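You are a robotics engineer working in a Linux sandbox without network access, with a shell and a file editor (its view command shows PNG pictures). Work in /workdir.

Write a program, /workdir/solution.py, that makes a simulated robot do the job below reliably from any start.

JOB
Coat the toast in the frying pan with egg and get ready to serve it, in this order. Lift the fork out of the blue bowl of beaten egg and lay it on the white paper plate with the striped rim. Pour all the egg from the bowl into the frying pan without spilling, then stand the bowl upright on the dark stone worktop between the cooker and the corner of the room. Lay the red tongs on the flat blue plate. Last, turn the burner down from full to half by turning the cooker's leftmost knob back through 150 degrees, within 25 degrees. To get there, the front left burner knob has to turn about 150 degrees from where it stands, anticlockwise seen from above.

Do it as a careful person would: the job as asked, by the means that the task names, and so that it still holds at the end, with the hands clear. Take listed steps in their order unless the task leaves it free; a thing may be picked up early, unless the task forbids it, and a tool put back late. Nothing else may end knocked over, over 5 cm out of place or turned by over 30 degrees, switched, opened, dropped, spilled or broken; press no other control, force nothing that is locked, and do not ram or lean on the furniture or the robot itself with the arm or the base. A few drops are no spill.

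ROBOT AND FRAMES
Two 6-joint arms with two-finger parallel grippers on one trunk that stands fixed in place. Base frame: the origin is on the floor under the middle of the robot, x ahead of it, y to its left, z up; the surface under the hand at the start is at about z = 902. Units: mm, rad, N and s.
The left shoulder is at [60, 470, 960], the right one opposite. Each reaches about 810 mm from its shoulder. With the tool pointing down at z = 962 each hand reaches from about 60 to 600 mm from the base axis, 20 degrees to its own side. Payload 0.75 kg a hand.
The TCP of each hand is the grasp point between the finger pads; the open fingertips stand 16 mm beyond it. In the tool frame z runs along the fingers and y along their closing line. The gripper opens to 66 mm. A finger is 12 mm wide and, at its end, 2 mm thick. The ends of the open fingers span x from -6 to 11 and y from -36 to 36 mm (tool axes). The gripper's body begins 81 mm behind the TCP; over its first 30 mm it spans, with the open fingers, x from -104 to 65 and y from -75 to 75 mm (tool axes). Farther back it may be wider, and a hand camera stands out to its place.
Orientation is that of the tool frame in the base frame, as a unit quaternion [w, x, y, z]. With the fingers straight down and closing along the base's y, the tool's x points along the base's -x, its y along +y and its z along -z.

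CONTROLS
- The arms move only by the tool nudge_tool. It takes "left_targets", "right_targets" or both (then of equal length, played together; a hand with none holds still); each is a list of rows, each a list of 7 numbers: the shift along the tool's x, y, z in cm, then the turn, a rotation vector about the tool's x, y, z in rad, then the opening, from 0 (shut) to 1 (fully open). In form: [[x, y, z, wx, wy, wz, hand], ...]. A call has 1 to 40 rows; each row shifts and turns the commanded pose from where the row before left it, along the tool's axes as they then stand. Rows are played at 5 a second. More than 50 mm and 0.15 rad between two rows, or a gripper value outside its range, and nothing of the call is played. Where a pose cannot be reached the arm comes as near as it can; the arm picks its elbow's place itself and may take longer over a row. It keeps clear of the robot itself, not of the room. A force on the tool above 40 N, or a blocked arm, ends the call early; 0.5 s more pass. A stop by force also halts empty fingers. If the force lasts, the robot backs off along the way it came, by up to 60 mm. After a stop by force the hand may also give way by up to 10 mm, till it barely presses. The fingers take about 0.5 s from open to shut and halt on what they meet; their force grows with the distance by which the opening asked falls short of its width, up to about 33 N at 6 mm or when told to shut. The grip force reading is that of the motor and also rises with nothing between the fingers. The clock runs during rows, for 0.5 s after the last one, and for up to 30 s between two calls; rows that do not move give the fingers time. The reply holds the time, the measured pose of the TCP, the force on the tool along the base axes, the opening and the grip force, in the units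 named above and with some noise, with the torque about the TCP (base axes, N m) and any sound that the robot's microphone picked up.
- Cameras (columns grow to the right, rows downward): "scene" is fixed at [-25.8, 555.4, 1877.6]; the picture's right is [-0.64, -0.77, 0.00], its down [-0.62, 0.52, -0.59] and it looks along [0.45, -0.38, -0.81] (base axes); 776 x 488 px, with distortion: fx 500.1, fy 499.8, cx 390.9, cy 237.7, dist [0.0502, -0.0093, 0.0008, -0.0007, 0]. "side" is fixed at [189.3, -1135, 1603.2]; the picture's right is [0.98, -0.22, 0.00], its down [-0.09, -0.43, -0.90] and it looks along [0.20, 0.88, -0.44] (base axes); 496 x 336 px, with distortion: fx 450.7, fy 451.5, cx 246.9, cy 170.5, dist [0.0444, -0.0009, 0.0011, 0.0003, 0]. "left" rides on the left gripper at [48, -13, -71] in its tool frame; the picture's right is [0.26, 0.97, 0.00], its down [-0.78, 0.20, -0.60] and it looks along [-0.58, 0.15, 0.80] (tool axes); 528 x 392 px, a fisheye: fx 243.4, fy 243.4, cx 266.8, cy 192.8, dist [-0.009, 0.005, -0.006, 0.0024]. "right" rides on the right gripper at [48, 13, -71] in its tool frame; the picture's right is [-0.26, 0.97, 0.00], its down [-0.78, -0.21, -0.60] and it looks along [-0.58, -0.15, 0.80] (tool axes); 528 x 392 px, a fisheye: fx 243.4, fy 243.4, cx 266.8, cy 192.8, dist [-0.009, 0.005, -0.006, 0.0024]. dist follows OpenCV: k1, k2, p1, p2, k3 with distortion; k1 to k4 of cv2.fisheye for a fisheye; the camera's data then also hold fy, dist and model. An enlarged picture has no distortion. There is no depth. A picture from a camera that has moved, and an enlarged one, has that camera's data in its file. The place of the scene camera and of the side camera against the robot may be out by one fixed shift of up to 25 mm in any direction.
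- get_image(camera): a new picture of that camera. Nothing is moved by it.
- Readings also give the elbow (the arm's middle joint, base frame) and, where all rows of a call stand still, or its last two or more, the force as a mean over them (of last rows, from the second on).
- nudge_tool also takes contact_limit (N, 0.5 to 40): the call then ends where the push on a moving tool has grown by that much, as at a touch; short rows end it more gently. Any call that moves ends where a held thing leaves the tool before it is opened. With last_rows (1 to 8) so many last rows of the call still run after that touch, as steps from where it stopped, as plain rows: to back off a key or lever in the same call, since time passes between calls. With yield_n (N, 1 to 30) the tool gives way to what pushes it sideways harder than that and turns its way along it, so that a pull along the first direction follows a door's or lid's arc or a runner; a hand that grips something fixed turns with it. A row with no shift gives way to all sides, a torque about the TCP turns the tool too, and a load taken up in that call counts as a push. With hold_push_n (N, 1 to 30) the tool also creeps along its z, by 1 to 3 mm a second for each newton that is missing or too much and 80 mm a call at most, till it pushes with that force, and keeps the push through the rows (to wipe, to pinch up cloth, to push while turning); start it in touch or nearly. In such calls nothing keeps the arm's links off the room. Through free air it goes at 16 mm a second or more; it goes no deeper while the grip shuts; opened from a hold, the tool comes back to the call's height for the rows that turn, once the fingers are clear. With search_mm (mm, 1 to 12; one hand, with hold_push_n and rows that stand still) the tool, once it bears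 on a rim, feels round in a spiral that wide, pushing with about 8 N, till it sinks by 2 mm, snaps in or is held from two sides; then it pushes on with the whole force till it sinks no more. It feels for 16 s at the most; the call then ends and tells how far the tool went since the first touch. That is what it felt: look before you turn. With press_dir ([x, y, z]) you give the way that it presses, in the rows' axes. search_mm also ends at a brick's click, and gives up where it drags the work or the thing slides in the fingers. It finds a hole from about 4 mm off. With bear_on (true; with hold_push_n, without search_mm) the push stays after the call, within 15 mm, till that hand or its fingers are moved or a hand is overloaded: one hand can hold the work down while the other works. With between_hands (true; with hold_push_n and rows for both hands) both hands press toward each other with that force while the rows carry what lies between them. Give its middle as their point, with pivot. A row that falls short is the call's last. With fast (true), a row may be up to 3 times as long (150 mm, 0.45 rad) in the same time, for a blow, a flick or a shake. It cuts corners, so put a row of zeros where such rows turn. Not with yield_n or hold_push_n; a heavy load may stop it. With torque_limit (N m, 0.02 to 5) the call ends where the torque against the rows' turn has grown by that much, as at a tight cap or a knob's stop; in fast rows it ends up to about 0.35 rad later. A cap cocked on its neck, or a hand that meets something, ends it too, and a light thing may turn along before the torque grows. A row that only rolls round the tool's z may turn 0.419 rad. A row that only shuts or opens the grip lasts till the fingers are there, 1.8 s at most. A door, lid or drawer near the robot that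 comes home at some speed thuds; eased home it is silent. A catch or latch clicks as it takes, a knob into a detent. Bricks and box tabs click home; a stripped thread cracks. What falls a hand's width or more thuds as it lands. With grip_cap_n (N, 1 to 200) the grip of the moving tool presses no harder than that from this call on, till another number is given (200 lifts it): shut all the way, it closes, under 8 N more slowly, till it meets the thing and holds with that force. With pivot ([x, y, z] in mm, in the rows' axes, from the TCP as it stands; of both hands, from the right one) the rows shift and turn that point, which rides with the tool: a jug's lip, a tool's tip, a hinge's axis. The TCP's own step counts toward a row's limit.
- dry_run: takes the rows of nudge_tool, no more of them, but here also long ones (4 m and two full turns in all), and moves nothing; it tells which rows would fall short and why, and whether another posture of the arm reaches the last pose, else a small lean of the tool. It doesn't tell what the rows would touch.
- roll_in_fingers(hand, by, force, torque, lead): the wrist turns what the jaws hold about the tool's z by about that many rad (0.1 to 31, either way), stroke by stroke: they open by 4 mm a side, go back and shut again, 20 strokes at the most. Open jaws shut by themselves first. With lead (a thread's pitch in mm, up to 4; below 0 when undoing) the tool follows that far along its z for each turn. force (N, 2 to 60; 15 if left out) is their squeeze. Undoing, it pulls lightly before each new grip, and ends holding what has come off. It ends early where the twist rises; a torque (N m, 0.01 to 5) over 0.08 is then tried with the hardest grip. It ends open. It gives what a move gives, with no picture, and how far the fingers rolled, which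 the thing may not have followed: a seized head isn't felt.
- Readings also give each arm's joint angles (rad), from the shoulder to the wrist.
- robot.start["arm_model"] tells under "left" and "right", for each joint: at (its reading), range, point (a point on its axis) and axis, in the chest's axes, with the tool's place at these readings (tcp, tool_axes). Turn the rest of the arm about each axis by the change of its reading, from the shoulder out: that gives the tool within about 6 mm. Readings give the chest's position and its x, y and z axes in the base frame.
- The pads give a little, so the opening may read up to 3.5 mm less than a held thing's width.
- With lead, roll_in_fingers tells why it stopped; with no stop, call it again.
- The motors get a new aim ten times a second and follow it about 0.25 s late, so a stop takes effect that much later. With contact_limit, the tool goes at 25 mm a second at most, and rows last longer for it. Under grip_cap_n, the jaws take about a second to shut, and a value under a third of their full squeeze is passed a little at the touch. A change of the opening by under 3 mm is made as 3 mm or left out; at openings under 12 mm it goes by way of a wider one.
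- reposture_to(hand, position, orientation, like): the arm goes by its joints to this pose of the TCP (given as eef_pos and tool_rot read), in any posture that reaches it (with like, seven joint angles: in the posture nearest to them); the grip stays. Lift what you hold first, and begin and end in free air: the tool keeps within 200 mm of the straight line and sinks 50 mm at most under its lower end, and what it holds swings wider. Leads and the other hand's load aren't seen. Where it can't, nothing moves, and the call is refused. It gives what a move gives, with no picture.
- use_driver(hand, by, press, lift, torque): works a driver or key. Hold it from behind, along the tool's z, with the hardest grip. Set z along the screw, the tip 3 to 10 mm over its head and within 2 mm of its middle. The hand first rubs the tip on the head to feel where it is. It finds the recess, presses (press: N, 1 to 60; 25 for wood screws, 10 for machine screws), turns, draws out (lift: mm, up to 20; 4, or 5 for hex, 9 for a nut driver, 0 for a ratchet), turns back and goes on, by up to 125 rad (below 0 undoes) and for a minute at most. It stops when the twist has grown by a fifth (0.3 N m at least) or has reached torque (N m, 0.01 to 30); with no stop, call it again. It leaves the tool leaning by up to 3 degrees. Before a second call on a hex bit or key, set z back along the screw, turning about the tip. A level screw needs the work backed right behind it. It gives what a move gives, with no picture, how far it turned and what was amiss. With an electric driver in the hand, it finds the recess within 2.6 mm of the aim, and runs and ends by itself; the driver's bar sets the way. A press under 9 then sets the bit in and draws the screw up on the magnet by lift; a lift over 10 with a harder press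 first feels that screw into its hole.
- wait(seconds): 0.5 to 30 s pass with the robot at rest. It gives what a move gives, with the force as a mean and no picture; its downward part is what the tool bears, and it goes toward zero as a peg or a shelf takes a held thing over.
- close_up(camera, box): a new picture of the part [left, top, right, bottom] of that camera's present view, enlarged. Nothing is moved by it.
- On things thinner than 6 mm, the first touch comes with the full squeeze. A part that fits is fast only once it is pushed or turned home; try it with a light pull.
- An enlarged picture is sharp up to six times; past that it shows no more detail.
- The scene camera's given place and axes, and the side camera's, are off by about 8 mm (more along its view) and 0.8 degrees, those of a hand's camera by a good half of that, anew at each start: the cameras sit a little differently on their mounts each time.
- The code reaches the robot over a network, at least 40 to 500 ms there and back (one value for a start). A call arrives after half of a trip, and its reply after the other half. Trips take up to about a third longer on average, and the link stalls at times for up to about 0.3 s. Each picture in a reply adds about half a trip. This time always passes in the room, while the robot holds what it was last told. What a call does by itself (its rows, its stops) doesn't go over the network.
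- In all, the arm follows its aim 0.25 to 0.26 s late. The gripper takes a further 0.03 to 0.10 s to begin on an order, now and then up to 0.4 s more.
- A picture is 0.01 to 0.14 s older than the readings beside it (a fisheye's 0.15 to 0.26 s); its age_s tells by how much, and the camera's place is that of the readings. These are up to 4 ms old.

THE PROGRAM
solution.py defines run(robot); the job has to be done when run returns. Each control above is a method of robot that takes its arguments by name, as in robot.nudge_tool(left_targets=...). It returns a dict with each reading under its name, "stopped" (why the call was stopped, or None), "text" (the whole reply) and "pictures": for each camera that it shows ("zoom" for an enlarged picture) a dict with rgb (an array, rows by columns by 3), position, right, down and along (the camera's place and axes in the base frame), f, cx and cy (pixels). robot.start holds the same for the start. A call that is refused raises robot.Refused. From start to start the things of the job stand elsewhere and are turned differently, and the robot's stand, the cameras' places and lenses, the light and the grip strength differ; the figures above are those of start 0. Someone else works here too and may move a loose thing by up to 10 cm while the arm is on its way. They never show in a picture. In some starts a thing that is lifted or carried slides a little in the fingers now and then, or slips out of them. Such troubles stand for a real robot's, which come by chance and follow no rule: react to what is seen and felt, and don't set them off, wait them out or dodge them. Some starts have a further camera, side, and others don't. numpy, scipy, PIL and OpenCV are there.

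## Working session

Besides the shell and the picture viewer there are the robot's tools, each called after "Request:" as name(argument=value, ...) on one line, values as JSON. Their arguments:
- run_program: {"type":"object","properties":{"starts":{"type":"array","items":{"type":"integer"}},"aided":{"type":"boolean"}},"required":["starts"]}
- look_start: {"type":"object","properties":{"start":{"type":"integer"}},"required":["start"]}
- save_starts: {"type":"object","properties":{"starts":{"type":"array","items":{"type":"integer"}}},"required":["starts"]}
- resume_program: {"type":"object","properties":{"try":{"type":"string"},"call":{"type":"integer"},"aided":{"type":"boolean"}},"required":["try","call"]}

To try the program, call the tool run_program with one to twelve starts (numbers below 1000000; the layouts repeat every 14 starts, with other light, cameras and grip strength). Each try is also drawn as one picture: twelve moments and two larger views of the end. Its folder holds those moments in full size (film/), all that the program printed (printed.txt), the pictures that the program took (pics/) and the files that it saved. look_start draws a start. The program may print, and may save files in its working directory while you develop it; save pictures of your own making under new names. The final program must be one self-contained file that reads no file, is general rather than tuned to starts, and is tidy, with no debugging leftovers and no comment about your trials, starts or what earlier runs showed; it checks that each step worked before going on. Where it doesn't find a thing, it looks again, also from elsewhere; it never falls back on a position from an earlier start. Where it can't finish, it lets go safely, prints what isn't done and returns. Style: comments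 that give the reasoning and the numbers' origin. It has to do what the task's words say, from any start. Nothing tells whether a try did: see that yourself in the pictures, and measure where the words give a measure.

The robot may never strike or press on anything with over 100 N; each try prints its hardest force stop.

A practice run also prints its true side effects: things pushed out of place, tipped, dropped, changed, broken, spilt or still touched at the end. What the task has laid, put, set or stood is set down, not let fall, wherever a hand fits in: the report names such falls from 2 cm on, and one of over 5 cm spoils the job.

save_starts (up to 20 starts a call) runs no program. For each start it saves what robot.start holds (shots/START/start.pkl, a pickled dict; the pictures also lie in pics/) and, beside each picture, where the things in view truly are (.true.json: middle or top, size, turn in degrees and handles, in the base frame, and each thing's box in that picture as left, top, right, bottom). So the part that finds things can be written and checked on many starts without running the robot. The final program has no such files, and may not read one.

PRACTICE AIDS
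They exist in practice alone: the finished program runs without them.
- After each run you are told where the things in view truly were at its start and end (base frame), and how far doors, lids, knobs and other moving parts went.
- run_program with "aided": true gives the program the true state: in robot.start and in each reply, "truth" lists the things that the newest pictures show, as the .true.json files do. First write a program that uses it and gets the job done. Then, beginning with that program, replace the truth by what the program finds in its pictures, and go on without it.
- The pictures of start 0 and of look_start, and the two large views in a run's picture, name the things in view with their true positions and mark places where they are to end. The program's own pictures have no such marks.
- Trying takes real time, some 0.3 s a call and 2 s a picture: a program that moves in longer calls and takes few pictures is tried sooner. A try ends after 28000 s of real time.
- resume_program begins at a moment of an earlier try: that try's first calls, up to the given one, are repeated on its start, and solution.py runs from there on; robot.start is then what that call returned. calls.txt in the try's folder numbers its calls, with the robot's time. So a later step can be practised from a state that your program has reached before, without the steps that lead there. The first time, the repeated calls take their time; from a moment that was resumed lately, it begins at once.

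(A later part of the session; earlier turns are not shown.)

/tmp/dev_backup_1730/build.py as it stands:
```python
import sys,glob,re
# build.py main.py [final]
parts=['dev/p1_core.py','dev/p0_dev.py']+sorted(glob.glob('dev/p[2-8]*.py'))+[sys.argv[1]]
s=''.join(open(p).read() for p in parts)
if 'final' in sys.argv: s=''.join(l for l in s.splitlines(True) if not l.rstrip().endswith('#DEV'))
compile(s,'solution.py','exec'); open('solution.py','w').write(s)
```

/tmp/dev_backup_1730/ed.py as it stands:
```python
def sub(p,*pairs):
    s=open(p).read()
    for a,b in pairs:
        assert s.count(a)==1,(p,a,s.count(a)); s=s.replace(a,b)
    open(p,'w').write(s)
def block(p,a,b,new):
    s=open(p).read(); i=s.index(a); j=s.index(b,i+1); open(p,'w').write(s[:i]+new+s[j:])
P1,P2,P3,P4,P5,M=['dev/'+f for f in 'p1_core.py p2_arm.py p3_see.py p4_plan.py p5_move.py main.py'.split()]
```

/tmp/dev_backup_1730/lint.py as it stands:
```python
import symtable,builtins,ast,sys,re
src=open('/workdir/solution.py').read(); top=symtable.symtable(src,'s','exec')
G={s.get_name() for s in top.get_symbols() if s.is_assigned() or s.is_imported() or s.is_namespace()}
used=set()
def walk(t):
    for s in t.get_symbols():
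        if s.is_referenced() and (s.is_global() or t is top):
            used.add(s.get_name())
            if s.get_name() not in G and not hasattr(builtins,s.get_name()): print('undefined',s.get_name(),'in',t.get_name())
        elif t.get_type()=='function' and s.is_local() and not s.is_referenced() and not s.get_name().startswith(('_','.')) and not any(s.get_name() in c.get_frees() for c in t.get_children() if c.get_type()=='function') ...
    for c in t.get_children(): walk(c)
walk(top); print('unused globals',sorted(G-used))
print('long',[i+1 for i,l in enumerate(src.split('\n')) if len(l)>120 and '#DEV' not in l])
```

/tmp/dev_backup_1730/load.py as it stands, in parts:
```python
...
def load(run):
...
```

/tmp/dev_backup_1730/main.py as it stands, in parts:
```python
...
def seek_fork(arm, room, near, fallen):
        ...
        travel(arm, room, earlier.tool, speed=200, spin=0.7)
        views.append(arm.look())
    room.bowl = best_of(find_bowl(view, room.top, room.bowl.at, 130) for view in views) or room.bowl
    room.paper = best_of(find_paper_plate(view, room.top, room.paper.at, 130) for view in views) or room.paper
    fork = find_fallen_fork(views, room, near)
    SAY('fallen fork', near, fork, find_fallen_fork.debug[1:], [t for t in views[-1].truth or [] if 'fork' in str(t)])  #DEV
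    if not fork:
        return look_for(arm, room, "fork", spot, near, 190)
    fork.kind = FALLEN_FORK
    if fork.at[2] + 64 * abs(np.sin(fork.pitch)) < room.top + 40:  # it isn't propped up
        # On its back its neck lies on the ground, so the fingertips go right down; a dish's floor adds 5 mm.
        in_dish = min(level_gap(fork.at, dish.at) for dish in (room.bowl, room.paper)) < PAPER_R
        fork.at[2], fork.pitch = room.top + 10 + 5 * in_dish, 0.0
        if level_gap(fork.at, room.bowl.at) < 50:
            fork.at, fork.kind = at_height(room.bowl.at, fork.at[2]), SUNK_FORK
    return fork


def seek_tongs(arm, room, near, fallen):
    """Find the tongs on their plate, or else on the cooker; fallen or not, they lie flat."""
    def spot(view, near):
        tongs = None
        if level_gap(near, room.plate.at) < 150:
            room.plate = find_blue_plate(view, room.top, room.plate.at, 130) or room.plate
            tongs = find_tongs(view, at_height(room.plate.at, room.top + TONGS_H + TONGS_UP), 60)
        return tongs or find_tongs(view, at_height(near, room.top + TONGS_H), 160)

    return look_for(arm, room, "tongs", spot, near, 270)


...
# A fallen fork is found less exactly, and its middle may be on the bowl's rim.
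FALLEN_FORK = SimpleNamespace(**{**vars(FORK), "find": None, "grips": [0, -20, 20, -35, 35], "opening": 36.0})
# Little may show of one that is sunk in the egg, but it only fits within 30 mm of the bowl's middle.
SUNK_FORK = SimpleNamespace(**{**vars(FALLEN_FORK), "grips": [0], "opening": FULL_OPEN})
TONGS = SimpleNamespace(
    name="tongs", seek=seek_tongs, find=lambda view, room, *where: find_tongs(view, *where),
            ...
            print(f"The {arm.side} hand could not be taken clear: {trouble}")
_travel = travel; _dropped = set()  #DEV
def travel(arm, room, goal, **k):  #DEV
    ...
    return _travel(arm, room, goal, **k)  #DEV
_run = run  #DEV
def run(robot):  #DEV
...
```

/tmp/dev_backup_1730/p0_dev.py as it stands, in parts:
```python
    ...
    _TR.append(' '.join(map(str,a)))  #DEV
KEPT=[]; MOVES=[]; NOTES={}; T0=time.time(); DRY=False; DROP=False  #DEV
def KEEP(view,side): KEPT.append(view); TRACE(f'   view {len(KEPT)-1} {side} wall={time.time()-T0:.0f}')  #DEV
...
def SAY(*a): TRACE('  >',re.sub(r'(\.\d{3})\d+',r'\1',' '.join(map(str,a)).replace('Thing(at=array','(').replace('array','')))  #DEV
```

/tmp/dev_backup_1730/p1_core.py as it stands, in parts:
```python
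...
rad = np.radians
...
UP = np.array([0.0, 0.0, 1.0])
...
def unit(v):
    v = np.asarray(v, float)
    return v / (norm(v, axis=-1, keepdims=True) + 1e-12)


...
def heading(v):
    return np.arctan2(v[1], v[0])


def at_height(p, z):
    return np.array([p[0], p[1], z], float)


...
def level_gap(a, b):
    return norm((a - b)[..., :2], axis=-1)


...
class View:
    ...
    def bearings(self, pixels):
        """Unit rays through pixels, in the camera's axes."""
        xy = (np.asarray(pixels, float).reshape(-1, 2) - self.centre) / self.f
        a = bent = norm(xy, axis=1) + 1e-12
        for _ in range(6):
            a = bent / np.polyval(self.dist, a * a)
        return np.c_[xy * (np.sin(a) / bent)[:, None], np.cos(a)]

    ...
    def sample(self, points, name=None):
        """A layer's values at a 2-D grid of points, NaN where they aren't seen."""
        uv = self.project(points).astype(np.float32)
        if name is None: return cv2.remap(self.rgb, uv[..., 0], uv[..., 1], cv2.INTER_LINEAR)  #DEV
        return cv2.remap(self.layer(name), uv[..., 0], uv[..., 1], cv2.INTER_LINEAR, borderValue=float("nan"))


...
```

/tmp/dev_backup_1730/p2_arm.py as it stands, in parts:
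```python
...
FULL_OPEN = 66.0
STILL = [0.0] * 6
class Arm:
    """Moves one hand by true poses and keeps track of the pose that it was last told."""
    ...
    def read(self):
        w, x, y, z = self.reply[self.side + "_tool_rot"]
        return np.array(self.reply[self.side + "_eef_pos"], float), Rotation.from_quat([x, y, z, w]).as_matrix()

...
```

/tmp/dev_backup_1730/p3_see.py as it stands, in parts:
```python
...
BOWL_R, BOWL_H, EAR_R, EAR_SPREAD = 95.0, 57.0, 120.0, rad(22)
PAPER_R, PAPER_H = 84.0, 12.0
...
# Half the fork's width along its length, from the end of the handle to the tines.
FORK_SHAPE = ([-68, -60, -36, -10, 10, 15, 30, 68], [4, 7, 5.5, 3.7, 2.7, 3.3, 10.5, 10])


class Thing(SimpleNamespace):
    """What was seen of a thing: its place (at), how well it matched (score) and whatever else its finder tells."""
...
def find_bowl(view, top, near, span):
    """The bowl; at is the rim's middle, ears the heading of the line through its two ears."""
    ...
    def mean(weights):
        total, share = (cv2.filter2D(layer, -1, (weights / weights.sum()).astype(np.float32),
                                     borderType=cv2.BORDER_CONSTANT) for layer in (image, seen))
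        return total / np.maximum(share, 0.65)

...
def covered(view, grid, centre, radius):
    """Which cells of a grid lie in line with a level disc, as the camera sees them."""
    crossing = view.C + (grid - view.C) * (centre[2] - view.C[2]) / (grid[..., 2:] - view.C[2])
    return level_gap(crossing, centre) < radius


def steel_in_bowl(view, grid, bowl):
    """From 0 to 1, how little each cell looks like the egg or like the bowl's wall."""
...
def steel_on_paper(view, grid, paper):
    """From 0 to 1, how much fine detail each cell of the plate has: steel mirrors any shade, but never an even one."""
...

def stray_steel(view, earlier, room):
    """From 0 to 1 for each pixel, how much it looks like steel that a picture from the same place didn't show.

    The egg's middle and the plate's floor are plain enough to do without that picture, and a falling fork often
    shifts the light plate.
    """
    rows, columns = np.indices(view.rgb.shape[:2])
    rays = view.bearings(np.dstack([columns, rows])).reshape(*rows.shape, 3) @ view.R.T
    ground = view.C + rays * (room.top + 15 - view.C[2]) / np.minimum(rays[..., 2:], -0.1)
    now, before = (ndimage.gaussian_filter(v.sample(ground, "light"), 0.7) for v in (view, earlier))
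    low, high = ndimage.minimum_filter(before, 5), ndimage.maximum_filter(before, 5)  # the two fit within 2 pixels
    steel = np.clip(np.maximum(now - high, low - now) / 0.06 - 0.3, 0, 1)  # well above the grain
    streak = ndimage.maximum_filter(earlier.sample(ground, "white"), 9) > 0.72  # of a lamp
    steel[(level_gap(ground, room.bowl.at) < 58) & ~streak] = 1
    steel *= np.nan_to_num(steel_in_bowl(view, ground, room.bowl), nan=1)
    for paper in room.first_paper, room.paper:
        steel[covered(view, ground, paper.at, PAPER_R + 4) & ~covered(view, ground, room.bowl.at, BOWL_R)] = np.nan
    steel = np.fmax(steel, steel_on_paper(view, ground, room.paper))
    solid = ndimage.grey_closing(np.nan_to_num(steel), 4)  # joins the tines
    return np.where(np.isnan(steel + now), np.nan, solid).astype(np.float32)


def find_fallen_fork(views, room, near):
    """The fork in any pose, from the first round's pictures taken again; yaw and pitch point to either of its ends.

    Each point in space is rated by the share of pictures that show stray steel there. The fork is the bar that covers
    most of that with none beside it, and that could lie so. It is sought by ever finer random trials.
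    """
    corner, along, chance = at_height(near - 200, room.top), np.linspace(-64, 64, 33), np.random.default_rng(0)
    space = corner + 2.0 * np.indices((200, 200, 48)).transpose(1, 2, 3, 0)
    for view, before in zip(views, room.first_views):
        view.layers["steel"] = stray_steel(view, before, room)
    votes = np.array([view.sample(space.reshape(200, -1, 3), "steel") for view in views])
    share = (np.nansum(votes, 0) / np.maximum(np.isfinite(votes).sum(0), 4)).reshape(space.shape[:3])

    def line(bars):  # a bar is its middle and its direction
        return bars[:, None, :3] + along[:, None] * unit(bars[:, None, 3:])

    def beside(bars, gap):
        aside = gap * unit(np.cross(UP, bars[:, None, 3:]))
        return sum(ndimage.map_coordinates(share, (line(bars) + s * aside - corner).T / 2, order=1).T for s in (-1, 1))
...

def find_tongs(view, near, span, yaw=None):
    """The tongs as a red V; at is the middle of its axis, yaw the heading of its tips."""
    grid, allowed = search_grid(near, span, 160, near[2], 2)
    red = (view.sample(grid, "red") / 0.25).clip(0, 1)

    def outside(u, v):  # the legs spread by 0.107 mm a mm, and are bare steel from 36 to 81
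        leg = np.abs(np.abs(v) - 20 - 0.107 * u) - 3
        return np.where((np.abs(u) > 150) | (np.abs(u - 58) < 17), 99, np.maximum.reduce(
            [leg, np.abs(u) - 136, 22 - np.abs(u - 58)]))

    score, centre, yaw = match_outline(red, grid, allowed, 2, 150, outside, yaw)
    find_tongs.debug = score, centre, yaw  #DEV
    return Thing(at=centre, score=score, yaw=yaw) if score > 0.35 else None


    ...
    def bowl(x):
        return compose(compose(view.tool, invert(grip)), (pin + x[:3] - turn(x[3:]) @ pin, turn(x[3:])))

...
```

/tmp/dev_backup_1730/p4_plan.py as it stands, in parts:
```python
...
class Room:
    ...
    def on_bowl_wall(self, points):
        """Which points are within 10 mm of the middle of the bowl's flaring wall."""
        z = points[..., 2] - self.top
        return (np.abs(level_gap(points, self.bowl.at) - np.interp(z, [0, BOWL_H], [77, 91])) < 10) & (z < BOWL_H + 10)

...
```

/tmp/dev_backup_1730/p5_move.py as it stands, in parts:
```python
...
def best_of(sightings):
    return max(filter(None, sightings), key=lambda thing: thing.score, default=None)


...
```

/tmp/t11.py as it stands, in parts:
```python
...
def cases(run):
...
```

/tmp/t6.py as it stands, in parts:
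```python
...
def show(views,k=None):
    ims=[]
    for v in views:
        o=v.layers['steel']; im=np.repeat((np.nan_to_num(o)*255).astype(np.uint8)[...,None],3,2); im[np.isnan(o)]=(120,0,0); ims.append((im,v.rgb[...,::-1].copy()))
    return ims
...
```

```bash
cd /workdir && python3 - <<'E'
exec(open('dev/ed.py').read())
block(P3,"def stray_steel(","def find_tongs(",'''def stray_steel(view, earlier, room):
    """From 0 to 1 for each pixel, how much it looks like steel that a picture from the same place didn't show.

    The egg's middle and the plate's floor are plain enough to do without that picture. The dishes' rims are left
    out, since a falling fork may shift them.
    """
    rows, columns = np.indices(view.rgb.shape[:2])
    rays = view.bearings(np.dstack([columns, rows])).reshape(*rows.shape, 3) @ view.R.T
    ground = view.C + rays * (room.top + 15 - view.C[2]) / np.minimum(rays[..., 2:], -0.1)
    now, before = (ndimage.gaussian_filter(v.sample(ground, "light"), 0.7) for v in (view, earlier))
    low, high = ndimage.minimum_filter(before, 5), ndimage.maximum_filter(before, 5)  # the two fit within 2 pixels
    steel = np.clip(np.maximum(now - high, low - now) / 0.06 - 0.3, 0, 1)  # well above the grain
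    streak = ndimage.maximum_filter(earlier.sample(ground, "white"), 9) > 0.72  # of a lamp
    steel[(level_gap(ground, room.bowl.at) < 70) & ~streak] = 1
    # On its edge the fork is too thin to change the egg's colour, but it shows as a dark line.
    around = ndimage.grey_closing(np.nan_to_num(now), 7)
    line = ndimage.grey_dilation(np.nan_to_num(np.clip((around - now) / (0.1 * around + 0.02) - 0.5, 0, 1)), 3)
    odd = steel_in_bowl(view, ground, room.bowl)
    rim = ndimage.maximum_filter(np.fmax(view.sample(ground, "blue"), earlier.sample(ground, "blue")) > 0.08, 3)
    steel *= np.where(np.isnan(odd), np.where(rim, np.nan, 1),
                      np.maximum(ndimage.grey_opening(np.nan_to_num(odd), 4), line))
    for paper in room.first_paper, room.paper:
        steel[covered(view, ground, paper.at, PAPER_R + 4) & ~covered(view, ground, room.bowl.at, BOWL_R)] = np.nan
    steel = np.fmax(steel, steel_on_paper(view, ground, room.paper))
    solid = ndimage.grey_closing(np.nan_to_num(steel), 4)  # joins the tines
    return np.where(np.isnan(steel + now), np.nan, solid).astype(np.float32)


def find_fallen_fork(views, room, near):
    """The fork in any pose, from the first round's pictures taken again.

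    Each point in space is rated by the share of pictures that show stray steel there. The fork's pose is the one
    that covers most of that with none beside it, and in which it could rest. It is sought by ever finer random trials.
    """
    corner, along, chance = at_height(near - 200, room.top), np.linspace(-64, 64, 33), np.random.default_rng(0)
    space = corner + 2.0 * np.indices((200, 200, 48)).transpose(1, 2, 3, 0)
    for view, before in zip(views, room.first_views):
        view.layers["steel"] = stray_steel(view, before, room)
    votes = np.array([view.sample(space.reshape(200, -1, 3), "steel") for view in views])
    share = (np.nansum(votes, 0) / np.maximum(np.isfinite(votes).sum(0), 4)).reshape(space.shape[:3])
    half_width, arch = (np.interp(along, *outline)[:, None] for outline in (FORK_SHAPE, FORK_ARCH))

    def spine(forks):  # a fork is its middle, the way of its tines and the way of its arch
        way = unit(forks[:, None, 3:6])
        across = unit(np.cross(forks[:, None, 6:], way))
        return forks[:, None, :3] + along[:, None] * way + arch * np.cross(way, across), across

    def on_both_sides(points, offset):
        return sum(ndimage.map_coordinates(share, (points + s * offset - corner).T / 2, order=1).T for s in (-1, 1)) / 2

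    def rating(forks):
        (points, across), aside = spine(forks), unit(np.cross(UP, forks[:, None, 3:6]))
        z, on_wall = points[..., 2] - room.top, room.on_bowl_wall(points)
        # What is sunk in the egg, some 14 mm deep, can't show; it counts like a faint sighting.
        sunk = (level_gap(points, room.bowl.at) < 80) & (z + np.abs(half_width * across)[..., 2] < 14)
        shown = np.where(sunk, 0.2, on_both_sides(points, (half_width - 2) * across))
        shown -= on_both_sides(points, (half_width + 7) * aside)
        in_solid = (z < -2) | on_wall & (z < BOWL_H - 8)
        # Each half rests on something: the ground, the plate or the bowl's rim. Being propped up is the rarer case.
        slack = np.where(level_gap(points, room.paper.at) < PAPER_R, 18, 9)
        gap = (z - (BOWL_H - 3) * on_wall - slack).clip(0)
        afloat = gap[:, along <= 0].min(1) + gap[:, along >= 0].min(1) + 2.5 * (z.max(1) > 45)
        too_far = (level_gap(forks[:, :3], near) - 90).clip(0)  # for a bounce
        return shown.mean(1) - in_solid.sum(1) / 20 - afloat / 50 - too_far / 200

    ridge = (share - ndimage.uniform_filter(share, (15, 15, 1))).ravel()
    seeds = space.reshape(-1, 3)[chance.choice(ridge.argsort()[-2000:], 60000)]
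    ways, arches = chance.normal(size=(2, *seeds.shape))
    forks = np.c_[0 * seeds, 60 * unit(ways * [1, 1, 0.3]), 20 * unit(arches)]
    forks[:, :3] = seeds - spine(forks)[0][np.arange(len(seeds)), chance.choice(len(along), len(seeds))]
    for spread in 8, 8, 8, 4, 4, 4, 2, 2, 1:
        forks = forks[rating(forks).argsort()[-100:]]
        forks = np.vstack([forks, np.repeat(forks, 100, 0) + spread * chance.normal(size=(100 * len(forks), 9))])
    best = forks[[rating(forks).argmax()]]
    score, points = rating(best)[0], spine(best)[0][0]
    find_fallen_fork.debug = share, best[0], score  #DEV
    if score < 0.1:
        return None
    # The fingers close across the handle, which on its edge heads 14 degrees off the line between the ends.
    return Thing(at=best[0, :3], yaw=heading(best[0, :3] - points[0]), pitch=-np.arcsin(unit(best[0, 3:6])[2]),
                 score=score, propped=points[:, 2].max() > room.top + 45)


''')
sub(P3,("FORK_SHAPE = ([-68, -60, -36, -10, 10, 15, 30, 68], [4, 7, 5.5, 3.7, 2.7, 3.3, 10.5, 10])\n","FORK_SHAPE = ([-68, -60, -36, -10, 10, 15, 30, 68], [4, 7, 5.5, 3.7, 2.7, 3.3, 10.5, 10])\nFORK_ARCH = ([-68, 15, 68], [-17, 4, -17])  # likewise its height, as it lies with the tines down\n"))
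block(M,"    fork.kind = FALLEN_FORK","def seek_tongs",'''    fork.kind = FALLEN_FORK
    if not fork.propped:
        # On its back its handle lies on the ground, so the fingertips go right down; a dish's floor adds 5 mm.
        in_dish = min(level_gap(fork.at, dish.at) for dish in (room.bowl, room.paper)) < PAPER_R
        fork.at[2], fork.pitch = room.top + 10 + 5 * in_dish, 0.0
    return fork


''')
sub(M,('''"grips": [0, -20, 20, -35, 35], "opening": 36.0})
# Little may show of one that is sunk in the egg, but it only fits within 30 mm of the bowl's middle.
SUNK_FORK = SimpleNamespace(**{**vars(FALLEN_FORK), "grips": [0], "opening": FULL_OPEN})
''','''"grips": [0, -15, 15, -30, 30], "opening": 42.0})
'''))
block(M,"_travel = travel; _dropped","_run = run",'''_play = Arm.play; _dropped = set()  #DEV
def _drop_play(arm, rows, **k):  #DEV
    if DROP and arm.held and not hasattr(arm.held, 'ears') and arm.side not in _dropped and len(rows) > 8:  #DEV
        _dropped.add(arm.side); n = 2 + int(4 * (abs(arm.robot.start['left_ft_force'][0] * 7.3 + arm.robot.start['right_ft_force'][2] * 3.1 + arm.chain.mirror * .2) % 1))  #DEV
        _play(arm, rows[:n] + [r[:6] + [0.3 + 0.4 * (arm.side == 'right')] for r in rows[n:n + 2]], **k); _play(arm, [STILL + [0.0]] * 3); SAY('DROP', n, arm.load[0]); return 'dropped'  #DEV
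    return _play(arm, rows, **k)  #DEV
Arm.play = _drop_play  #DEV
''')
sub('dev/p0_dev.py',("DROP=False","DROP='fork'"))
E
grep -n "class Thing" -A12 dev/p3_see.py; sed -n 66,82p dev/p3_see.py; python3 dev/build.py dev/main.py && python3 dev/lint.py | tail -2
cat > /tmp/t14.py <<'E'
exec(open('/tmp/t11.py').read().split("def prep")[0])
for run in ['022_start45','021_start34','021_start29','020_start30']:
    views,early,room,near,t=cases(run)[0]
    room.bowl=best_of(find_bowl(v,room.top,room.bowl.at,130) for v in views) or room.bowl
    room.first_views=early; room.first_paper=room.paper; t0=time.time()
    print(find_fallen_fork(views,room,near),t['centre'],rad(t['yaw']),time.time()-t0)
E
python3 /tmp/t14.py
```

```text
82:class Thing(SimpleNamespace):
83-    """What was seen of a thing: its place (at), how well it matched (score) and whatever else its finder tells."""
84-    pitch, kind = 0.0, None  # a fallen fork may lie aslant, and is handled in a way of its own
85-
86-
87-def search_grid(near, span, size, z, step):
88-    """A level grid that holds a thing of the given size anywhere within span of near, and where it may lie."""
89-    grid = plane_grid(at_height(near, z), step * np.ceil((span + size) / step), step)
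90-    return grid, np.where(norm(grid[..., :2] - near[:2], axis=2) <= span, 0.0, np.nan)
91-
92-
93-def bowl_roughly(view, top, near, span):
94-    """The middle of the bowl's blue rim to some 5 mm, even from so near that the fingers hide half of it; or None."""
    return centre, seen.mean(), (np.abs(miss(centre)) < 1.5).sum() / seen.sum()


# Sizes as the hand cameras measure them; heights are above the worktop.
BOWL_R, BOWL_H, EAR_R, EAR_SPREAD = 95.0, 57.0, 120.0, rad(22)
PAPER_R, PAPER_H = 84.0, 12.0
PLATE_R, PLATE_H = 100.0, 18.0
PAN_R, PAN_H, TOAST_H = 124.0, 53.0, 18.0
# The middle line of the pan's handle: distances from the pan's middle, and heights. It is 30 wide and 20 thick.
HANDLE = ([PAN_R, 180, 215, 250, 290], [46, 57, 67, 70, 63])
FORK_H, TONGS_H, TONGS_UP = 22.0, 15.0, 14.0  # where they are gripped; what the blue plate adds to that
# Half the fork's width along its length, from the end of the handle to the tines.
FORK_SHAPE = ([-68, -60, -36, -10, 10, 15, 30, 68], [4, 7, 5.5, 3.7, 2.7, 3.3, 10.5, 10])
FORK_ARCH = ([-68, 15, 68], [-17, 4, -17])  # likewise its height, as it lies with the tines down


class Thing(SimpleNamespace):
unused globals ['ys', 'z']
long []
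Thing(at=array([525.3, 277.6, 964.8]), yaw=-0.5596078142439553, pitch=0.44320700861354867, score=0.39582636949609, propped=True) [516, 282, 959] -0.5759586531581288 8.362821578979492
Thing(at=array([528.1, 276. , 919.8]), yaw=-0.6356784329671759, pitch=-0.23667553362125554, score=0.3163634038842521, propped=False) [521.0, 281.0, 926.0] -0.5235987755982988 7.333161115646362
Thing(at=array([521.6, 274. , 930.7]), yaw=-0.0020248780068829715, pitch=0.006668984959235495, score=0.8014465649127753, propped=False) [515.0, 268.0, 928.0] -0.24434609527920614 7.315074443817139
Thing(at=array([473.7, 370.5, 962.6]), yaw=-0.33131473763132596, pitch=-0.48861324836218306, score=0.6486003142176173, propped=True) [477.0, 370.0, 954.0] -0.3490658503988659 6.666558504104614
```

Request:
run_program(starts=[45,43,16,30,34,37,40,47], aided=true)

```text
start 45: the program ran to its end; ended at 235 s after 140 calls; force stops 0; side effects: none; picture: runs/023_start45/film.png
truly, at the start (base frame, mm): salad fork middle [564.0, 267.0, 930.0], turned -6.0 degrees; paper plate middle [536.0, 539.0, 923.0], turned 93.0 degrees; plastic bowl middle [565.0, 266.0, 943.0], turned -16.0 degrees; frying pan middle [516.0, 25.0, 955.0], turned 155.0 degrees; corner worktop top [700.0, 410.0, 914.0], turned -90.0 degrees; tongs middle [465.0, -285.0, 929.0], turned -90.0 degrees; side plate middle [608.0, -330.0, 924.0], turned -93.0 degrees; front left burner knob middle [350.0, 52.0, 901.0], turned to 300.0 degrees (shut 0.0, open 300.0); coffee maker switch middle [366.0, 688.0, 1126.0], slid to 0.0 (shut 0.0, open 16.0); rear right burner knob middle [350.0, -443.0, 901.0], turned to 0.0 degrees (shut 0.0, open 300.0); front right burner knob middle [350.0, -532.0, 901.0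], turned to 0.0 degrees (shut 0.0, open 300.0); coffee maker lid middle [364.0, 744.0, 1143.0], turned to -0.0 degrees (shut 0.0, open 95.0); oven dial middle [339.0, -335.0, 899.0], turned to 0.0 degrees (shut 0.0, open 280.0); steel carafe middle [376.0, 734.0, 980.0], turned -32.0 degrees; butter pat middle [556.0, 513.0, 921.0]; coffee maker middle [356.0, 785.0, 1026.0], turned 10.0 degrees
truly, at the end (base frame, mm): salad fork middle [518.0, 535.0, 936.0], turned 14.0 degrees; paper plate middle [536.0, 539.0, 923.0], turned 93.0 degrees; plastic bowl middle [565.0, 266.0, 943.0], turned -16.0 degrees; frying pan middle [516.0, 25.0, 955.0], turned 155.0 degrees; corner worktop top [700.0, 410.0, 914.0], turned -90.0 degrees; tongs middle [465.0, -285.0, 929.0], turned -90.0 degrees; side plate middle [608.0, -330.0, 924.0], turned -93.0 degrees; front left burner knob middle [350.0, 52.0, 901.0], turned to 300.0 degrees (shut 0.0, open 300.0); butter pat middle [556.0, 513.0, 921.0]; coffee maker switch middle [366.0, 688.0, 1126.0], slid to 0.0 (shut 0.0, open 16.0); steel carafe middle [376.0, 734.0, 980.0], turned -32.0 degrees; right browning dial middle [631.0, 748.0, 957.0], turned to 100.0 degrees (shut 0.0, open 250.0); rear right burner knob middle [350.0, -443.0, 901.0], turned to 0.0 degrees (shut 0.0, open 300.0); coffee maker lid middle [364.0, 744.0, 1143.0], turned to -0.0 degrees (shut 0.0, open 95.0); front right burner knob middle [350.0, -532.0, 901.0], turned to 0.0 degrees (shut 0.0, open 300.0); right cancel button middle [631.0, 781.0, 966.0], slid to -0.0 (shut 0.0, open 2.0)
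truly, parts that move: front left burner knob turns from 0 (shut) to 300 (open) degrees: 300 at the start, 300 to 300 on the way, 300 at the end; coffee maker switch slides from 0 (shut) to 16 (open) mm: 0 at the start, 0 to 0 on the way, 0 at the end; rear right burner knob turns from 0 (shut) to 300 (open) degrees: 0 at the start, 0 to 0 on the way, 0 at the end; front right burner knob turns from 0 (shut) to 300 (open) degrees: 0 at the start, 0 to 0 on the way, 0 at the end; coffee maker lid turns from 0 (shut) to 95 (open) degrees: -0 at the start, -0 to -0 on the way, -0 at the end; oven dial turns from 0 (shut) to 280 (open) degrees: 0 at the start, 0 to 0 on the way, 0 at the end; rear left burner knob turns from 0 (shut) to 300 (open) degrees: 0 at the start, 0 to 0 on the way, 0 at the end; pan cabinet drawer slides from 0 (shut) to 392 (open) mm: 0 at the start, 0 to 0 on the way, 0 at the end

start 43: the program ran to its end; ended at 150 s after 81 calls; force stops 0; side effects: none; picture: runs/023_start43/film.png
truly, at the start (base frame, mm): salad fork middle [514.0, 267.0, 930.0], turned -6.0 degrees; paper plate middle [555.0, 573.0, 923.0], turned 144.0 degrees; plastic bowl middle [515.0, 266.0, 943.0], turned -16.0 degrees; frying pan middle [466.0, 25.0, 955.0], turned 155.0 degrees; corner worktop top [650.0, 410.0, 914.0], turned -90.0 degrees; tongs middle [415.0, -285.0, 929.0], turned -90.0 degrees; side plate middle [570.0, -270.0, 924.0], turned -90.0 degrees; front left burner knob middle [300.0, 52.0, 901.0], turned to 300.0 degrees (shut 0.0, open 300.0); rear right burner knob middle [300.0, -443.0, 901.0], turned to 0.0 degrees (shut 0.0, open 300.0); front right burner knob middle [300.0, -532.0, 901.0], turned to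 0.0 degrees (shut 0.0, open 300.0); oven dial middle [289.0, -335.0, 899.0], turned to 0.0 degrees (shut 0.0, open 280.0); rear left burner knob middle [300.0, -37.0, 901.0], turned to 0.0 degrees (shut 0.0, open 300.0); buttered toast middle [539.0, -8.0, 926.0]
truly, at the end (base frame, mm): salad fork middle [538.0, 573.0, 938.0], turned 0.0 degrees; paper plate middle [555.0, 573.0, 923.0], turned 144.0 degrees; plastic bowl middle [515.0, 266.0, 943.0], turned -16.0 degrees; frying pan middle [466.0, 25.0, 955.0], turned 155.0 degrees; corner worktop top [650.0, 410.0, 914.0], turned -90.0 degrees; tongs middle [415.0, -285.0, 929.0], turned -90.0 degrees; side plate middle [570.0, -270.0, 924.0], turned -90.0 degrees; front left burner knob middle [300.0, 52.0, 901.0], turned to 300.0 degrees (shut 0.0, open 300.0); butter pat middle [587.0, 573.0, 921.0]; right browning dial middle [581.0, 748.0, 957.0], turned to 100.0 degrees (shut 0.0, open 250.0); right cancel button middle [581.0, 781.0, 966.0], slid to -0.0 (shut 0.0, open 2.0); right toaster lever middle [651.0, 774.0, 1010.0], slid to -0.0 (shut 0.0, open 52.0); coffee maker switch middle [316.0, 688.0, 1126.0], slid to 0.0 (shut 0.0, open 16.0); rear right burner knob middle [300.0, -443.0, 901.0], turned to 0.0 degrees (shut 0.0, open 300.0); front right burner knob middle [300.0, -532.0, 901.0], turned to 0.0 degrees (shut 0.0, open 300.0); steel carafe middle [326.0, 734.0, 980.0], turned -32.0 degrees
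truly, parts that move: front left burner knob turns from 0 (shut) to 300 (open) degrees: 300 at the start, 300 to 300 on the way, 300 at the end; rear right burner knob turns from 0 (shut) to 300 (open) degrees: 0 at the start, 0 to 0 on the way, 0 at the end; front right burner knob turns from 0 (shut) to 300 (open) degrees: 0 at the start, 0 to 0 on the way, 0 at the end; oven dial turns from 0 (shut) to 280 (open) degrees: 0 at the start, 0 to 0 on the way, 0 at the end; rear left burner knob turns from 0 (shut) to 300 (open) degrees: 0 at the start, 0 to 0 on the way, 0 at the end; coffee maker lid turns from 0 (shut) to 95 (open) degrees: -0 at the start, -0 to -0 on the way, -0 at the end; coffee maker switch slides from 0 (shut) to 16 (open) mm: 0 at the start, 0 to 0 on the way, 0 at the end; right browning dial turns from 0 (shut) to 250 (open) degrees: 100 at the start, 100 to 100 on the way, 100 at the end

start 16: the program ran to its end; ended at 129 s after 77 calls; force stops 0; side effects: none; picture: runs/023_start16/film.png
truly, at the start (base frame, mm): salad fork middle [514.0, 267.0, 930.0], turned -6.0 degrees; paper plate middle [459.0, 484.0, 923.0], turned -175.0 degrees; plastic bowl middle [515.0, 266.0, 943.0], turned -16.0 degrees; frying pan middle [466.0, 25.0, 955.0], turned 155.0 degrees; corner worktop top [650.0, 410.0, 914.0], turned -90.0 degrees; tongs middle [415.0, -285.0, 929.0], turned -90.0 degrees; side plate middle [581.0, -330.0, 924.0], turned -9.0 degrees; front left burner knob middle [300.0, 52.0, 901.0], turned to 300.0 degrees (shut 0.0, open 300.0); rear right burner knob middle [300.0, -443.0, 901.0], turned to 0.0 degrees (shut 0.0, open 300.0); front right burner knob middle [300.0, -532.0, 901.0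], turned to 0.0 degrees (shut 0.0, open 300.0); oven dial middle [289.0, -335.0, 899.0], turned to 0.0 degrees (shut 0.0, open 280.0); rear left burner knob middle [300.0, -37.0, 901.0], turned to 0.0 degrees (shut 0.0, open 300.0); buttered toast middle [539.0, -8.0, 926.0]
truly, at the end (base frame, mm): salad fork middle [448.0, 499.0, 936.0], turned -44.0 degrees; paper plate middle [459.0, 484.0, 923.0], turned -175.0 degrees; plastic bowl middle [515.0, 266.0, 943.0], turned -16.0 degrees; frying pan middle [466.0, 25.0, 955.0], turned 155.0 degrees; corner worktop top [650.0, 410.0, 914.0], turned -90.0 degrees; tongs middle [415.0, -285.0, 929.0], turned -90.0 degrees; side plate middle [581.0, -330.0, 924.0], turned -9.0 degrees; front left burner knob middle [300.0, 52.0, 901.0], turned to 300.0 degrees (shut 0.0, open 300.0); butter pat middle [484.0, 505.0, 921.0]; rear right burner knob middle [300.0, -443.0, 901.0], turned to 0.0 degrees (shut 0.0, open 300.0); front right burner knob middle [300.0, -532.0, 901.0], turned to 0.0 degrees (shut 0.0, open 300.0); coffee maker lid middle [314.0, 744.0, 1143.0], turned to -0.0 degrees (shut 0.0, open 95.0); steel carafe middle [326.0, 734.0, 980.0], turned -32.0 degrees; oven dial middle [289.0, -335.0, 899.0], turned to 0.0 degrees (shut 0.0, open 280.0); right browning dial middle [581.0, 748.0, 957.0], turned to 100.0 degrees (shut 0.0, open 250.0); coffee maker middle [306.0, 785.0, 1026.0], turned 10.0 degrees
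truly, parts that move: front left burner knob turns from 0 (shut) to 300 (open) degrees: 300 at the start, 300 to 300 on the way, 300 at the end; rear right burner knob turns from 0 (shut) to 300 (open) degrees: 0 at the start, 0 to 0 on the way, 0 at the end; front right burner knob turns from 0 (shut) to 300 (open) degrees: 0 at the start, 0 to 0 on the way, 0 at the end; oven dial turns from 0 (shut) to 280 (open) degrees: 0 at the start, 0 to 0 on the way, 0 at the end; rear left burner knob turns from 0 (shut) to 300 (open) degrees: 0 at the start, 0 to 0 on the way, 0 at the end; coffee maker lid turns from 0 (shut) to 95 (open) degrees: -0 at the start, -0 to -0 on the way, -0 at the end; coffee maker switch slides from 0 (shut) to 16 (open) mm: 0 at the start, 0 to 0 on the way, 0 at the end; right browning dial turns from 0 (shut) to 250 (open) degrees: 100 at the start, 100 to 100 on the way, 100 at the end

start 30: the program ran to its end; ended at 127 s after 83 calls; force stops 0; side effects: none; picture: runs/023_start30/film.png
truly, at the start (base frame, mm): salad fork middle [514.0, 267.0, 930.0], turned -6.0 degrees; paper plate middle [459.0, 484.0, 923.0], turned -175.0 degrees; plastic bowl middle [515.0, 266.0, 943.0], turned -16.0 degrees; frying pan middle [466.0, 25.0, 955.0], turned 155.0 degrees; corner worktop top [650.0, 410.0, 914.0], turned -90.0 degrees; tongs middle [415.0, -285.0, 929.0], turned -90.0 degrees; side plate middle [581.0, -330.0, 924.0], turned -9.0 degrees; front left burner knob middle [300.0, 52.0, 901.0], turned to 300.0 degrees (shut 0.0, open 300.0); rear right burner knob middle [300.0, -443.0, 901.0], turned to 0.0 degrees (shut 0.0, open 300.0); front right burner knob middle [300.0, -532.0, 901.0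], turned to 0.0 degrees (shut 0.0, open 300.0); oven dial middle [289.0, -335.0, 899.0], turned to 0.0 degrees (shut 0.0, open 280.0); rear left burner knob middle [300.0, -37.0, 901.0], turned to 0.0 degrees (shut 0.0, open 300.0); buttered toast middle [539.0, -8.0, 926.0]
truly, at the end (base frame, mm): salad fork middle [451.0, 492.0, 936.0], turned -42.0 degrees; paper plate middle [459.0, 484.0, 923.0], turned -175.0 degrees; plastic bowl middle [515.0, 266.0, 943.0], turned -16.0 degrees; frying pan middle [466.0, 25.0, 955.0], turned 155.0 degrees; corner worktop top [650.0, 410.0, 914.0], turned -90.0 degrees; tongs middle [415.0, -285.0, 929.0], turned -90.0 degrees; side plate middle [581.0, -330.0, 924.0], turned -9.0 degrees; front left burner knob middle [300.0, 52.0, 901.0], turned to 300.0 degrees (shut 0.0, open 300.0); butter pat middle [484.0, 505.0, 921.0]; steel carafe middle [326.0, 734.0, 980.0], turned -32.0 degrees; rear right burner knob middle [300.0, -443.0, 901.0], turned to 0.0 degrees (shut 0.0, open 300.0); front right burner knob middle [300.0, -532.0, 901.0], turned to 0.0 degrees (shut 0.0, open 300.0); coffee maker lid middle [314.0, 744.0, 1143.0], turned to -0.0 degrees (shut 0.0, open 95.0); coffee maker middle [306.0, 785.0, 1026.0], turned 10.0 degrees; right browning dial middle [581.0, 748.0, 957.0], turned to 100.0 degrees (shut 0.0, open 250.0); oven dial middle [289.0, -335.0, 899.0], turned to 0.0 degrees (shut 0.0, open 280.0)
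truly, parts that move: front left burner knob turns from 0 (shut) to 300 (open) degrees: 300 at the start, 300 to 300 on the way, 300 at the end; rear right burner knob turns from 0 (shut) to 300 (open) degrees: 0 at the start, 0 to 0 on the way, 0 at the end; front right burner knob turns from 0 (shut) to 300 (open) degrees: 0 at the start, 0 to 0 on the way, 0 at the end; oven dial turns from 0 (shut) to 280 (open) degrees: 0 at the start, 0 to 0 on the way, 0 at the end; rear left burner knob turns from 0 (shut) to 300 (open) degrees: 0 at the start, 0 to 0 on the way, 0 at the end; coffee maker lid turns from 0 (shut) to 95 (open) degrees: -0 at the start, -0 to -0 on the way, -0 at the end; right browning dial turns from 0 (shut) to 250 (open) degrees: 100 at the start, 100 to 100 on the way, 100 at the end; coffee maker switch slides from 0 (shut) to 16 (open) mm: 0 at the start, 0 to 0 on the way, 0 at the end

start 34: the program ran to its end; ended at 127 s after 82 calls; force stops 0; side effects: none; picture: runs/023_start34/film.png
truly, at the start (base frame, mm): salad fork middle [514.0, 267.0, 930.0], turned -6.0 degrees; paper plate middle [549.0, 593.0, 923.0], turned 30.0 degrees; plastic bowl middle [515.0, 266.0, 943.0], turned -16.0 degrees; frying pan middle [466.0, 25.0, 955.0], turned 155.0 degrees; corner worktop top [650.0, 410.0, 914.0], turned -90.0 degrees; tongs middle [415.0, -285.0, 929.0], turned -90.0 degrees; side plate middle [570.0, -270.0, 924.0], turned -90.0 degrees; front left burner knob middle [300.0, 52.0, 901.0], turned to 300.0 degrees (shut 0.0, open 300.0); rear right burner knob middle [300.0, -443.0, 901.0], turned to 0.0 degrees (shut 0.0, open 300.0); front right burner knob middle [300.0, -532.0, 901.0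], turned to 0.0 degrees (shut 0.0, open 300.0); oven dial middle [289.0, -335.0, 899.0], turned to 0.0 degrees (shut 0.0, open 280.0); rear left burner knob middle [300.0, -37.0, 901.0], turned to 0.0 degrees (shut 0.0, open 300.0); buttered toast middle [539.0, -8.0, 926.0]
truly, at the end (base frame, mm): salad fork middle [536.0, 598.0, 936.0], turned -14.0 degrees; paper plate middle [549.0, 593.0, 923.0], turned 30.0 degrees; plastic bowl middle [515.0, 266.0, 943.0], turned -16.0 degrees; frying pan middle [466.0, 25.0, 955.0], turned 155.0 degrees; corner worktop top [650.0, 410.0, 914.0], turned -90.0 degrees; tongs middle [415.0, -285.0, 929.0], turned -90.0 degrees; side plate middle [570.0, -270.0, 924.0], turned -90.0 degrees; front left burner knob middle [300.0, 52.0, 901.0], turned to 300.0 degrees (shut 0.0, open 300.0); butter pat middle [535.0, 564.0, 921.0]; right toaster lever middle [651.0, 774.0, 1010.0], slid to -0.0 (shut 0.0, open 52.0); left cancel button middle [577.0, 802.0, 966.0], slid to -0.0 (shut 0.0, open 2.0); steel carafe middle [326.0, 734.0, 980.0], turned -32.0 degrees; rear right burner knob middle [300.0, -443.0, 901.0], turned to 0.0 degrees (shut 0.0, open 300.0); left toaster lever middle [639.0, 835.0, 1010.0], slid to -0.0 (shut 0.0, open 52.0); front right burner knob middle [300.0, -532.0, 901.0], turned to 0.0 degrees (shut 0.0, open 300.0); toaster middle [686.0, 812.0, 991.0], turned -79.0 degrees
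truly, parts that move: front left burner knob turns from 0 (shut) to 300 (open) degrees: 300 at the start, 300 to 300 on the way, 300 at the end; rear right burner knob turns from 0 (shut) to 300 (open) degrees: 0 at the start, 0 to 0 on the way, 0 at the end; front right burner knob turns from 0 (shut) to 300 (open) degrees: 0 at the start, 0 to 0 on the way, 0 at the end; oven dial turns from 0 (shut) to 280 (open) degrees: 0 at the start, 0 to 0 on the way, 0 at the end; rear left burner knob turns from 0 (shut) to 300 (open) degrees: 0 at the start, 0 to 0 on the way, 0 at the end; coffee maker switch slides from 0 (shut) to 16 (open) mm: 0 at the start, 0 to 0 on the way, 0 at the end; coffee maker lid turns from 0 (shut) to 95 (open) degrees: -0 at the start, -0 to -0 on the way, -0 at the end; right browning dial turns from 0 (shut) to 250 (open) degrees: 100 at the start, 100 to 100 on the way, 100 at the end

start 37: the program ran to its end; ended at 154 s after 85 calls; force stops 0; side effects: none; picture: runs/023_start37/film.png
truly, at the start (base frame, mm): salad fork middle [564.0, 267.0, 930.0], turned -6.0 degrees; paper plate middle [603.0, 486.0, 923.0], turned -175.0 degrees; plastic bowl middle [565.0, 266.0, 943.0], turned -16.0 degrees; frying pan middle [516.0, 25.0, 955.0], turned 155.0 degrees; corner worktop top [700.0, 410.0, 914.0], turned -90.0 degrees; tongs middle [465.0, -285.0, 929.0], turned -90.0 degrees; side plate middle [620.0, -326.0, 924.0], turned -104.0 degrees; front left burner knob middle [350.0, 52.0, 901.0], turned to 300.0 degrees (shut 0.0, open 300.0); rear right burner knob middle [350.0, -443.0, 901.0], turned to 0.0 degrees (shut 0.0, open 300.0); front right burner knob middle [350.0, -532.0, 901.0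], turned to 0.0 degrees (shut 0.0, open 300.0); oven dial middle [339.0, -335.0, 899.0], turned to 0.0 degrees (shut 0.0, open 280.0); rear left burner knob middle [350.0, -37.0, 901.0], turned to 0.0 degrees (shut 0.0, open 300.0)
truly, at the end (base frame, mm): salad fork middle [584.0, 474.0, 938.0], turned 27.0 degrees; paper plate middle [603.0, 486.0, 923.0], turned -175.0 degrees; plastic bowl middle [565.0, 266.0, 943.0], turned -16.0 degrees; frying pan middle [516.0, 25.0, 955.0], turned 155.0 degrees; corner worktop top [700.0, 410.0, 914.0], turned -90.0 degrees; tongs middle [465.0, -285.0, 929.0], turned -90.0 degrees; side plate middle [620.0, -326.0, 924.0], turned -104.0 degrees; front left burner knob middle [350.0, 52.0, 901.0], turned to 300.0 degrees (shut 0.0, open 300.0); butter pat middle [628.0, 509.0, 921.0]; rear right burner knob middle [350.0, -443.0, 901.0], turned to 0.0 degrees (shut 0.0, open 300.0); front right burner knob middle [350.0, -532.0, 901.0], turned to 0.0 degrees (shut 0.0, open 300.0); oven dial middle [339.0, -335.0, 899.0], turned to 0.0 degrees (shut 0.0, open 280.0); coffee maker switch middle [366.0, 688.0, 1126.0], slid to 0.0 (shut 0.0, open 16.0); paper napkin middle [786.0, 329.0, 915.0], its own corners [[702.0, 373.0, 914.0], [769.0, 236.0, 915.0], [769.0, 236.0, 916.0], [702.0, 373.0, 915.0]], 53% lying open; coconut pouch middle [864.0, 454.0, 991.0], turned -83.0 degrees; paper napkin middle [791.0, 316.0, 914.0], its own corners [[717.0, 375.0, 914.0], [757.0, 229.0, 914.0], [757.0, 229.0, 915.0], [717.0, 375.0, 915.0]], 53% lying open
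truly, parts that move: front left burner knob turns from 0 (shut) to 300 (open) degrees: 300 at the start, 300 to 300 on the way, 300 at the end; rear right burner knob turns from 0 (shut) to 300 (open) degrees: 0 at the start, 0 to 0 on the way, 0 at the end; front right burner knob turns from 0 (shut) to 300 (open) degrees: 0 at the start, 0 to 0 on the way, 0 at the end; oven dial turns from 0 (shut) to 280 (open) degrees: 0 at the start, 0 to 0 on the way, 0 at the end; rear left burner knob turns from 0 (shut) to 300 (open) degrees: 0 at the start, 0 to 0 on the way, 0 at the end; coffee maker lid turns from 0 (shut) to 95 (open) degrees: -0 at the start, -0 to -0 on the way, -0 at the end; right browning dial turns from 0 (shut) to 250 (open) degrees: 100 at the start, 100 to 100 on the way, 100 at the end; coffee maker switch slides from 0 (shut) to 16 (open) mm: 0 at the start, 0 to 0 on the way, 0 at the end

start 40: the program ran to its end; ended at 244 s after 109 calls; force stops 0; side effects: none; picture: runs/023_start40/film.png
truly, at the start (base frame, mm): salad fork middle [564.0, 317.0, 930.0], turned -6.0 degrees; paper plate middle [625.0, 598.0, 923.0], turned 61.0 degrees; plastic bowl middle [565.0, 316.0, 943.0], turned -16.0 degrees; frying pan middle [516.0, 75.0, 955.0], turned 155.0 degrees; corner worktop top [700.0, 460.0, 914.0], turned -90.0 degrees; tongs middle [465.0, -235.0, 929.0], turned -90.0 degrees; side plate middle [614.0, -281.0, 924.0], turned -179.0 degrees; front left burner knob middle [350.0, 102.0, 901.0], turned to 300.0 degrees (shut 0.0, open 300.0); front right burner knob middle [350.0, -482.0, 901.0], turned to 0.0 degrees (shut 0.0, open 300.0); rear right burner knob middle [350.0, -393.0, 901.0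], turned to 0.0 degrees (shut 0.0, open 300.0); oven dial middle [339.0, -285.0, 899.0], turned to 0.0 degrees (shut 0.0, open 280.0); rear left burner knob middle [350.0, 13.0, 901.0], turned to 0.0 degrees (shut 0.0, open 300.0)
truly, at the end (base frame, mm): salad fork middle [615.0, 602.0, 928.0], turned -24.0 degrees; paper plate middle [625.0, 598.0, 923.0], turned 62.0 degrees; plastic bowl middle [557.0, 314.0, 943.0], turned -19.0 degrees; frying pan middle [516.0, 75.0, 955.0], turned 155.0 degrees; corner worktop top [700.0, 460.0, 914.0], turned -90.0 degrees; tongs middle [465.0, -235.0, 929.0], turned -90.0 degrees; side plate middle [614.0, -281.0, 924.0], turned -179.0 degrees; front left burner knob middle [350.0, 102.0, 901.0], turned to 300.0 degrees (shut 0.0, open 300.0); butter pat middle [629.0, 566.0, 921.0]; right toaster lever middle [701.0, 824.0, 1010.0], slid to -0.0 (shut 0.0, open 52.0); coffee maker switch middle [366.0, 738.0, 1126.0], slid to 0.0 (shut 0.0, open 16.0); front right burner knob middle [350.0, -482.0, 901.0], turned to 0.0 degrees (shut 0.0, open 300.0); rear right burner knob middle [350.0, -393.0, 901.0], turned to 0.0 degrees (shut 0.0, open 300.0); steel carafe middle [376.0, 784.0, 980.0], turned -32.0 degrees; empty slotted block middle [840.0, 700.0, 1011.0], turned -82.0 degrees; left browning dial middle [615.0, 882.0, 957.0], turned to 100.0 degrees (shut 0.0, open 250.0)
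truly, parts that move: front left burner knob turns from 0 (shut) to 300 (open) degrees: 300 at the start, 300 to 300 on the way, 300 at the end; front right burner knob turns from 0 (shut) to 300 (open) degrees: 0 at the start, 0 to 0 on the way, 0 at the end; rear right burner knob turns from 0 (shut) to 300 (open) degrees: 0 at the start, 0 to 0 on the way, 0 at the end; oven dial turns from 0 (shut) to 280 (open) degrees: 0 at the start, 0 to 0 on the way, 0 at the end; rear left burner knob turns from 0 (shut) to 300 (open) degrees: 0 at the start, 0 to 0 on the way, 0 at the end; pan cabinet drawer slides from 0 (shut) to 392 (open) mm: 0 at the start, 0 to 0 on the way, 0 at the end; coffee maker switch slides from 0 (shut) to 16 (open) mm: 0 at the start, 0 to 0 on the way, 0 at the end; coffee maker lid turns from 0 (shut) to 95 (open) degrees: -0 at the start, -0 to -0 on the way, -0 at the end

start 47: the program ran to its end; ended at 146 s after 81 calls; force stops 0; side effects: none; picture: runs/023_start47/film.png
truly, at the start (base frame, mm): salad fork middle [564.0, 267.0, 930.0], turned -6.0 degrees; paper plate middle [533.0, 519.0, 923.0], turned 72.0 degrees; plastic bowl middle [565.0, 266.0, 943.0], turned -16.0 degrees; frying pan middle [516.0, 25.0, 955.0], turned 155.0 degrees; corner worktop top [700.0, 410.0, 914.0], turned -90.0 degrees; tongs middle [465.0, -285.0, 929.0], turned -90.0 degrees; side plate middle [620.0, -270.0, 924.0], turned -90.0 degrees; front left burner knob middle [350.0, 52.0, 901.0], turned to 300.0 degrees (shut 0.0, open 300.0); rear right burner knob middle [350.0, -443.0, 901.0], turned to 0.0 degrees (shut 0.0, open 300.0); front right burner knob middle [350.0, -532.0, 901.0], turned to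 0.0 degrees (shut 0.0, open 300.0); oven dial middle [339.0, -335.0, 899.0], turned to 0.0 degrees (shut 0.0, open 280.0); rear left burner knob middle [350.0, -37.0, 901.0], turned to 0.0 degrees (shut 0.0, open 300.0)
truly, at the end (base frame, mm): salad fork middle [512.0, 505.0, 935.0], turned 31.0 degrees; paper plate middle [533.0, 519.0, 923.0], turned 72.0 degrees; plastic bowl middle [565.0, 266.0, 943.0], turned -16.0 degrees; frying pan middle [516.0, 25.0, 955.0], turned 155.0 degrees; corner worktop top [700.0, 410.0, 914.0], turned -90.0 degrees; tongs middle [465.0, -285.0, 929.0], turned -90.0 degrees; side plate middle [620.0, -270.0, 924.0], turned -90.0 degrees; front left burner knob middle [350.0, 52.0, 901.0], turned to 300.0 degrees (shut 0.0, open 300.0); butter pat middle [543.0, 488.0, 921.0]; rear right burner knob middle [350.0, -443.0, 901.0], turned to 0.0 degrees (shut 0.0, open 300.0); front right burner knob middle [350.0, -532.0, 901.0], turned to 0.0 degrees (shut 0.0, open 300.0); steel carafe middle [376.0, 734.0, 980.0], turned -32.0 degrees; right browning dial middle [631.0, 748.0, 957.0], turned to 100.0 degrees (shut 0.0, open 250.0); coffee maker lid middle [364.0, 744.0, 1143.0], turned to -0.0 degrees (shut 0.0, open 95.0); oven dial middle [339.0, -335.0, 899.0], turned to 0.0 degrees (shut 0.0, open 280.0); right cancel button middle [631.0, 781.0, 966.0], slid to -0.0 (shut 0.0, open 2.0)
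truly, parts that move: front left burner knob turns from 0 (shut) to 300 (open) degrees: 300 at the start, 300 to 300 on the way, 300 at the end; rear right burner knob turns from 0 (shut) to 300 (open) degrees: 0 at the start, 0 to 0 on the way, 0 at the end; front right burner knob turns from 0 (shut) to 300 (open) degrees: 0 at the start, 0 to 0 on the way, 0 at the end; oven dial turns from 0 (shut) to 280 (open) degrees: 0 at the start, 0 to 0 on the way, 0 at the end; rear left burner knob turns from 0 (shut) to 300 (open) degrees: 0 at the start, 0 to 0 on the way, 0 at the end; coffee maker switch slides from 0 (shut) to 16 (open) mm: 0 at the start, 0 to 0 on the way, 0 at the end; coffee maker lid turns from 0 (shut) to 95 (open) degrees: -0 at the start, -0 to -0 on the way, -0 at the end; pan cabinet drawer slides from 0 (shut) to 392 (open) mm: 0 at the start, 0 to 0 on the way, 0 at the end
```

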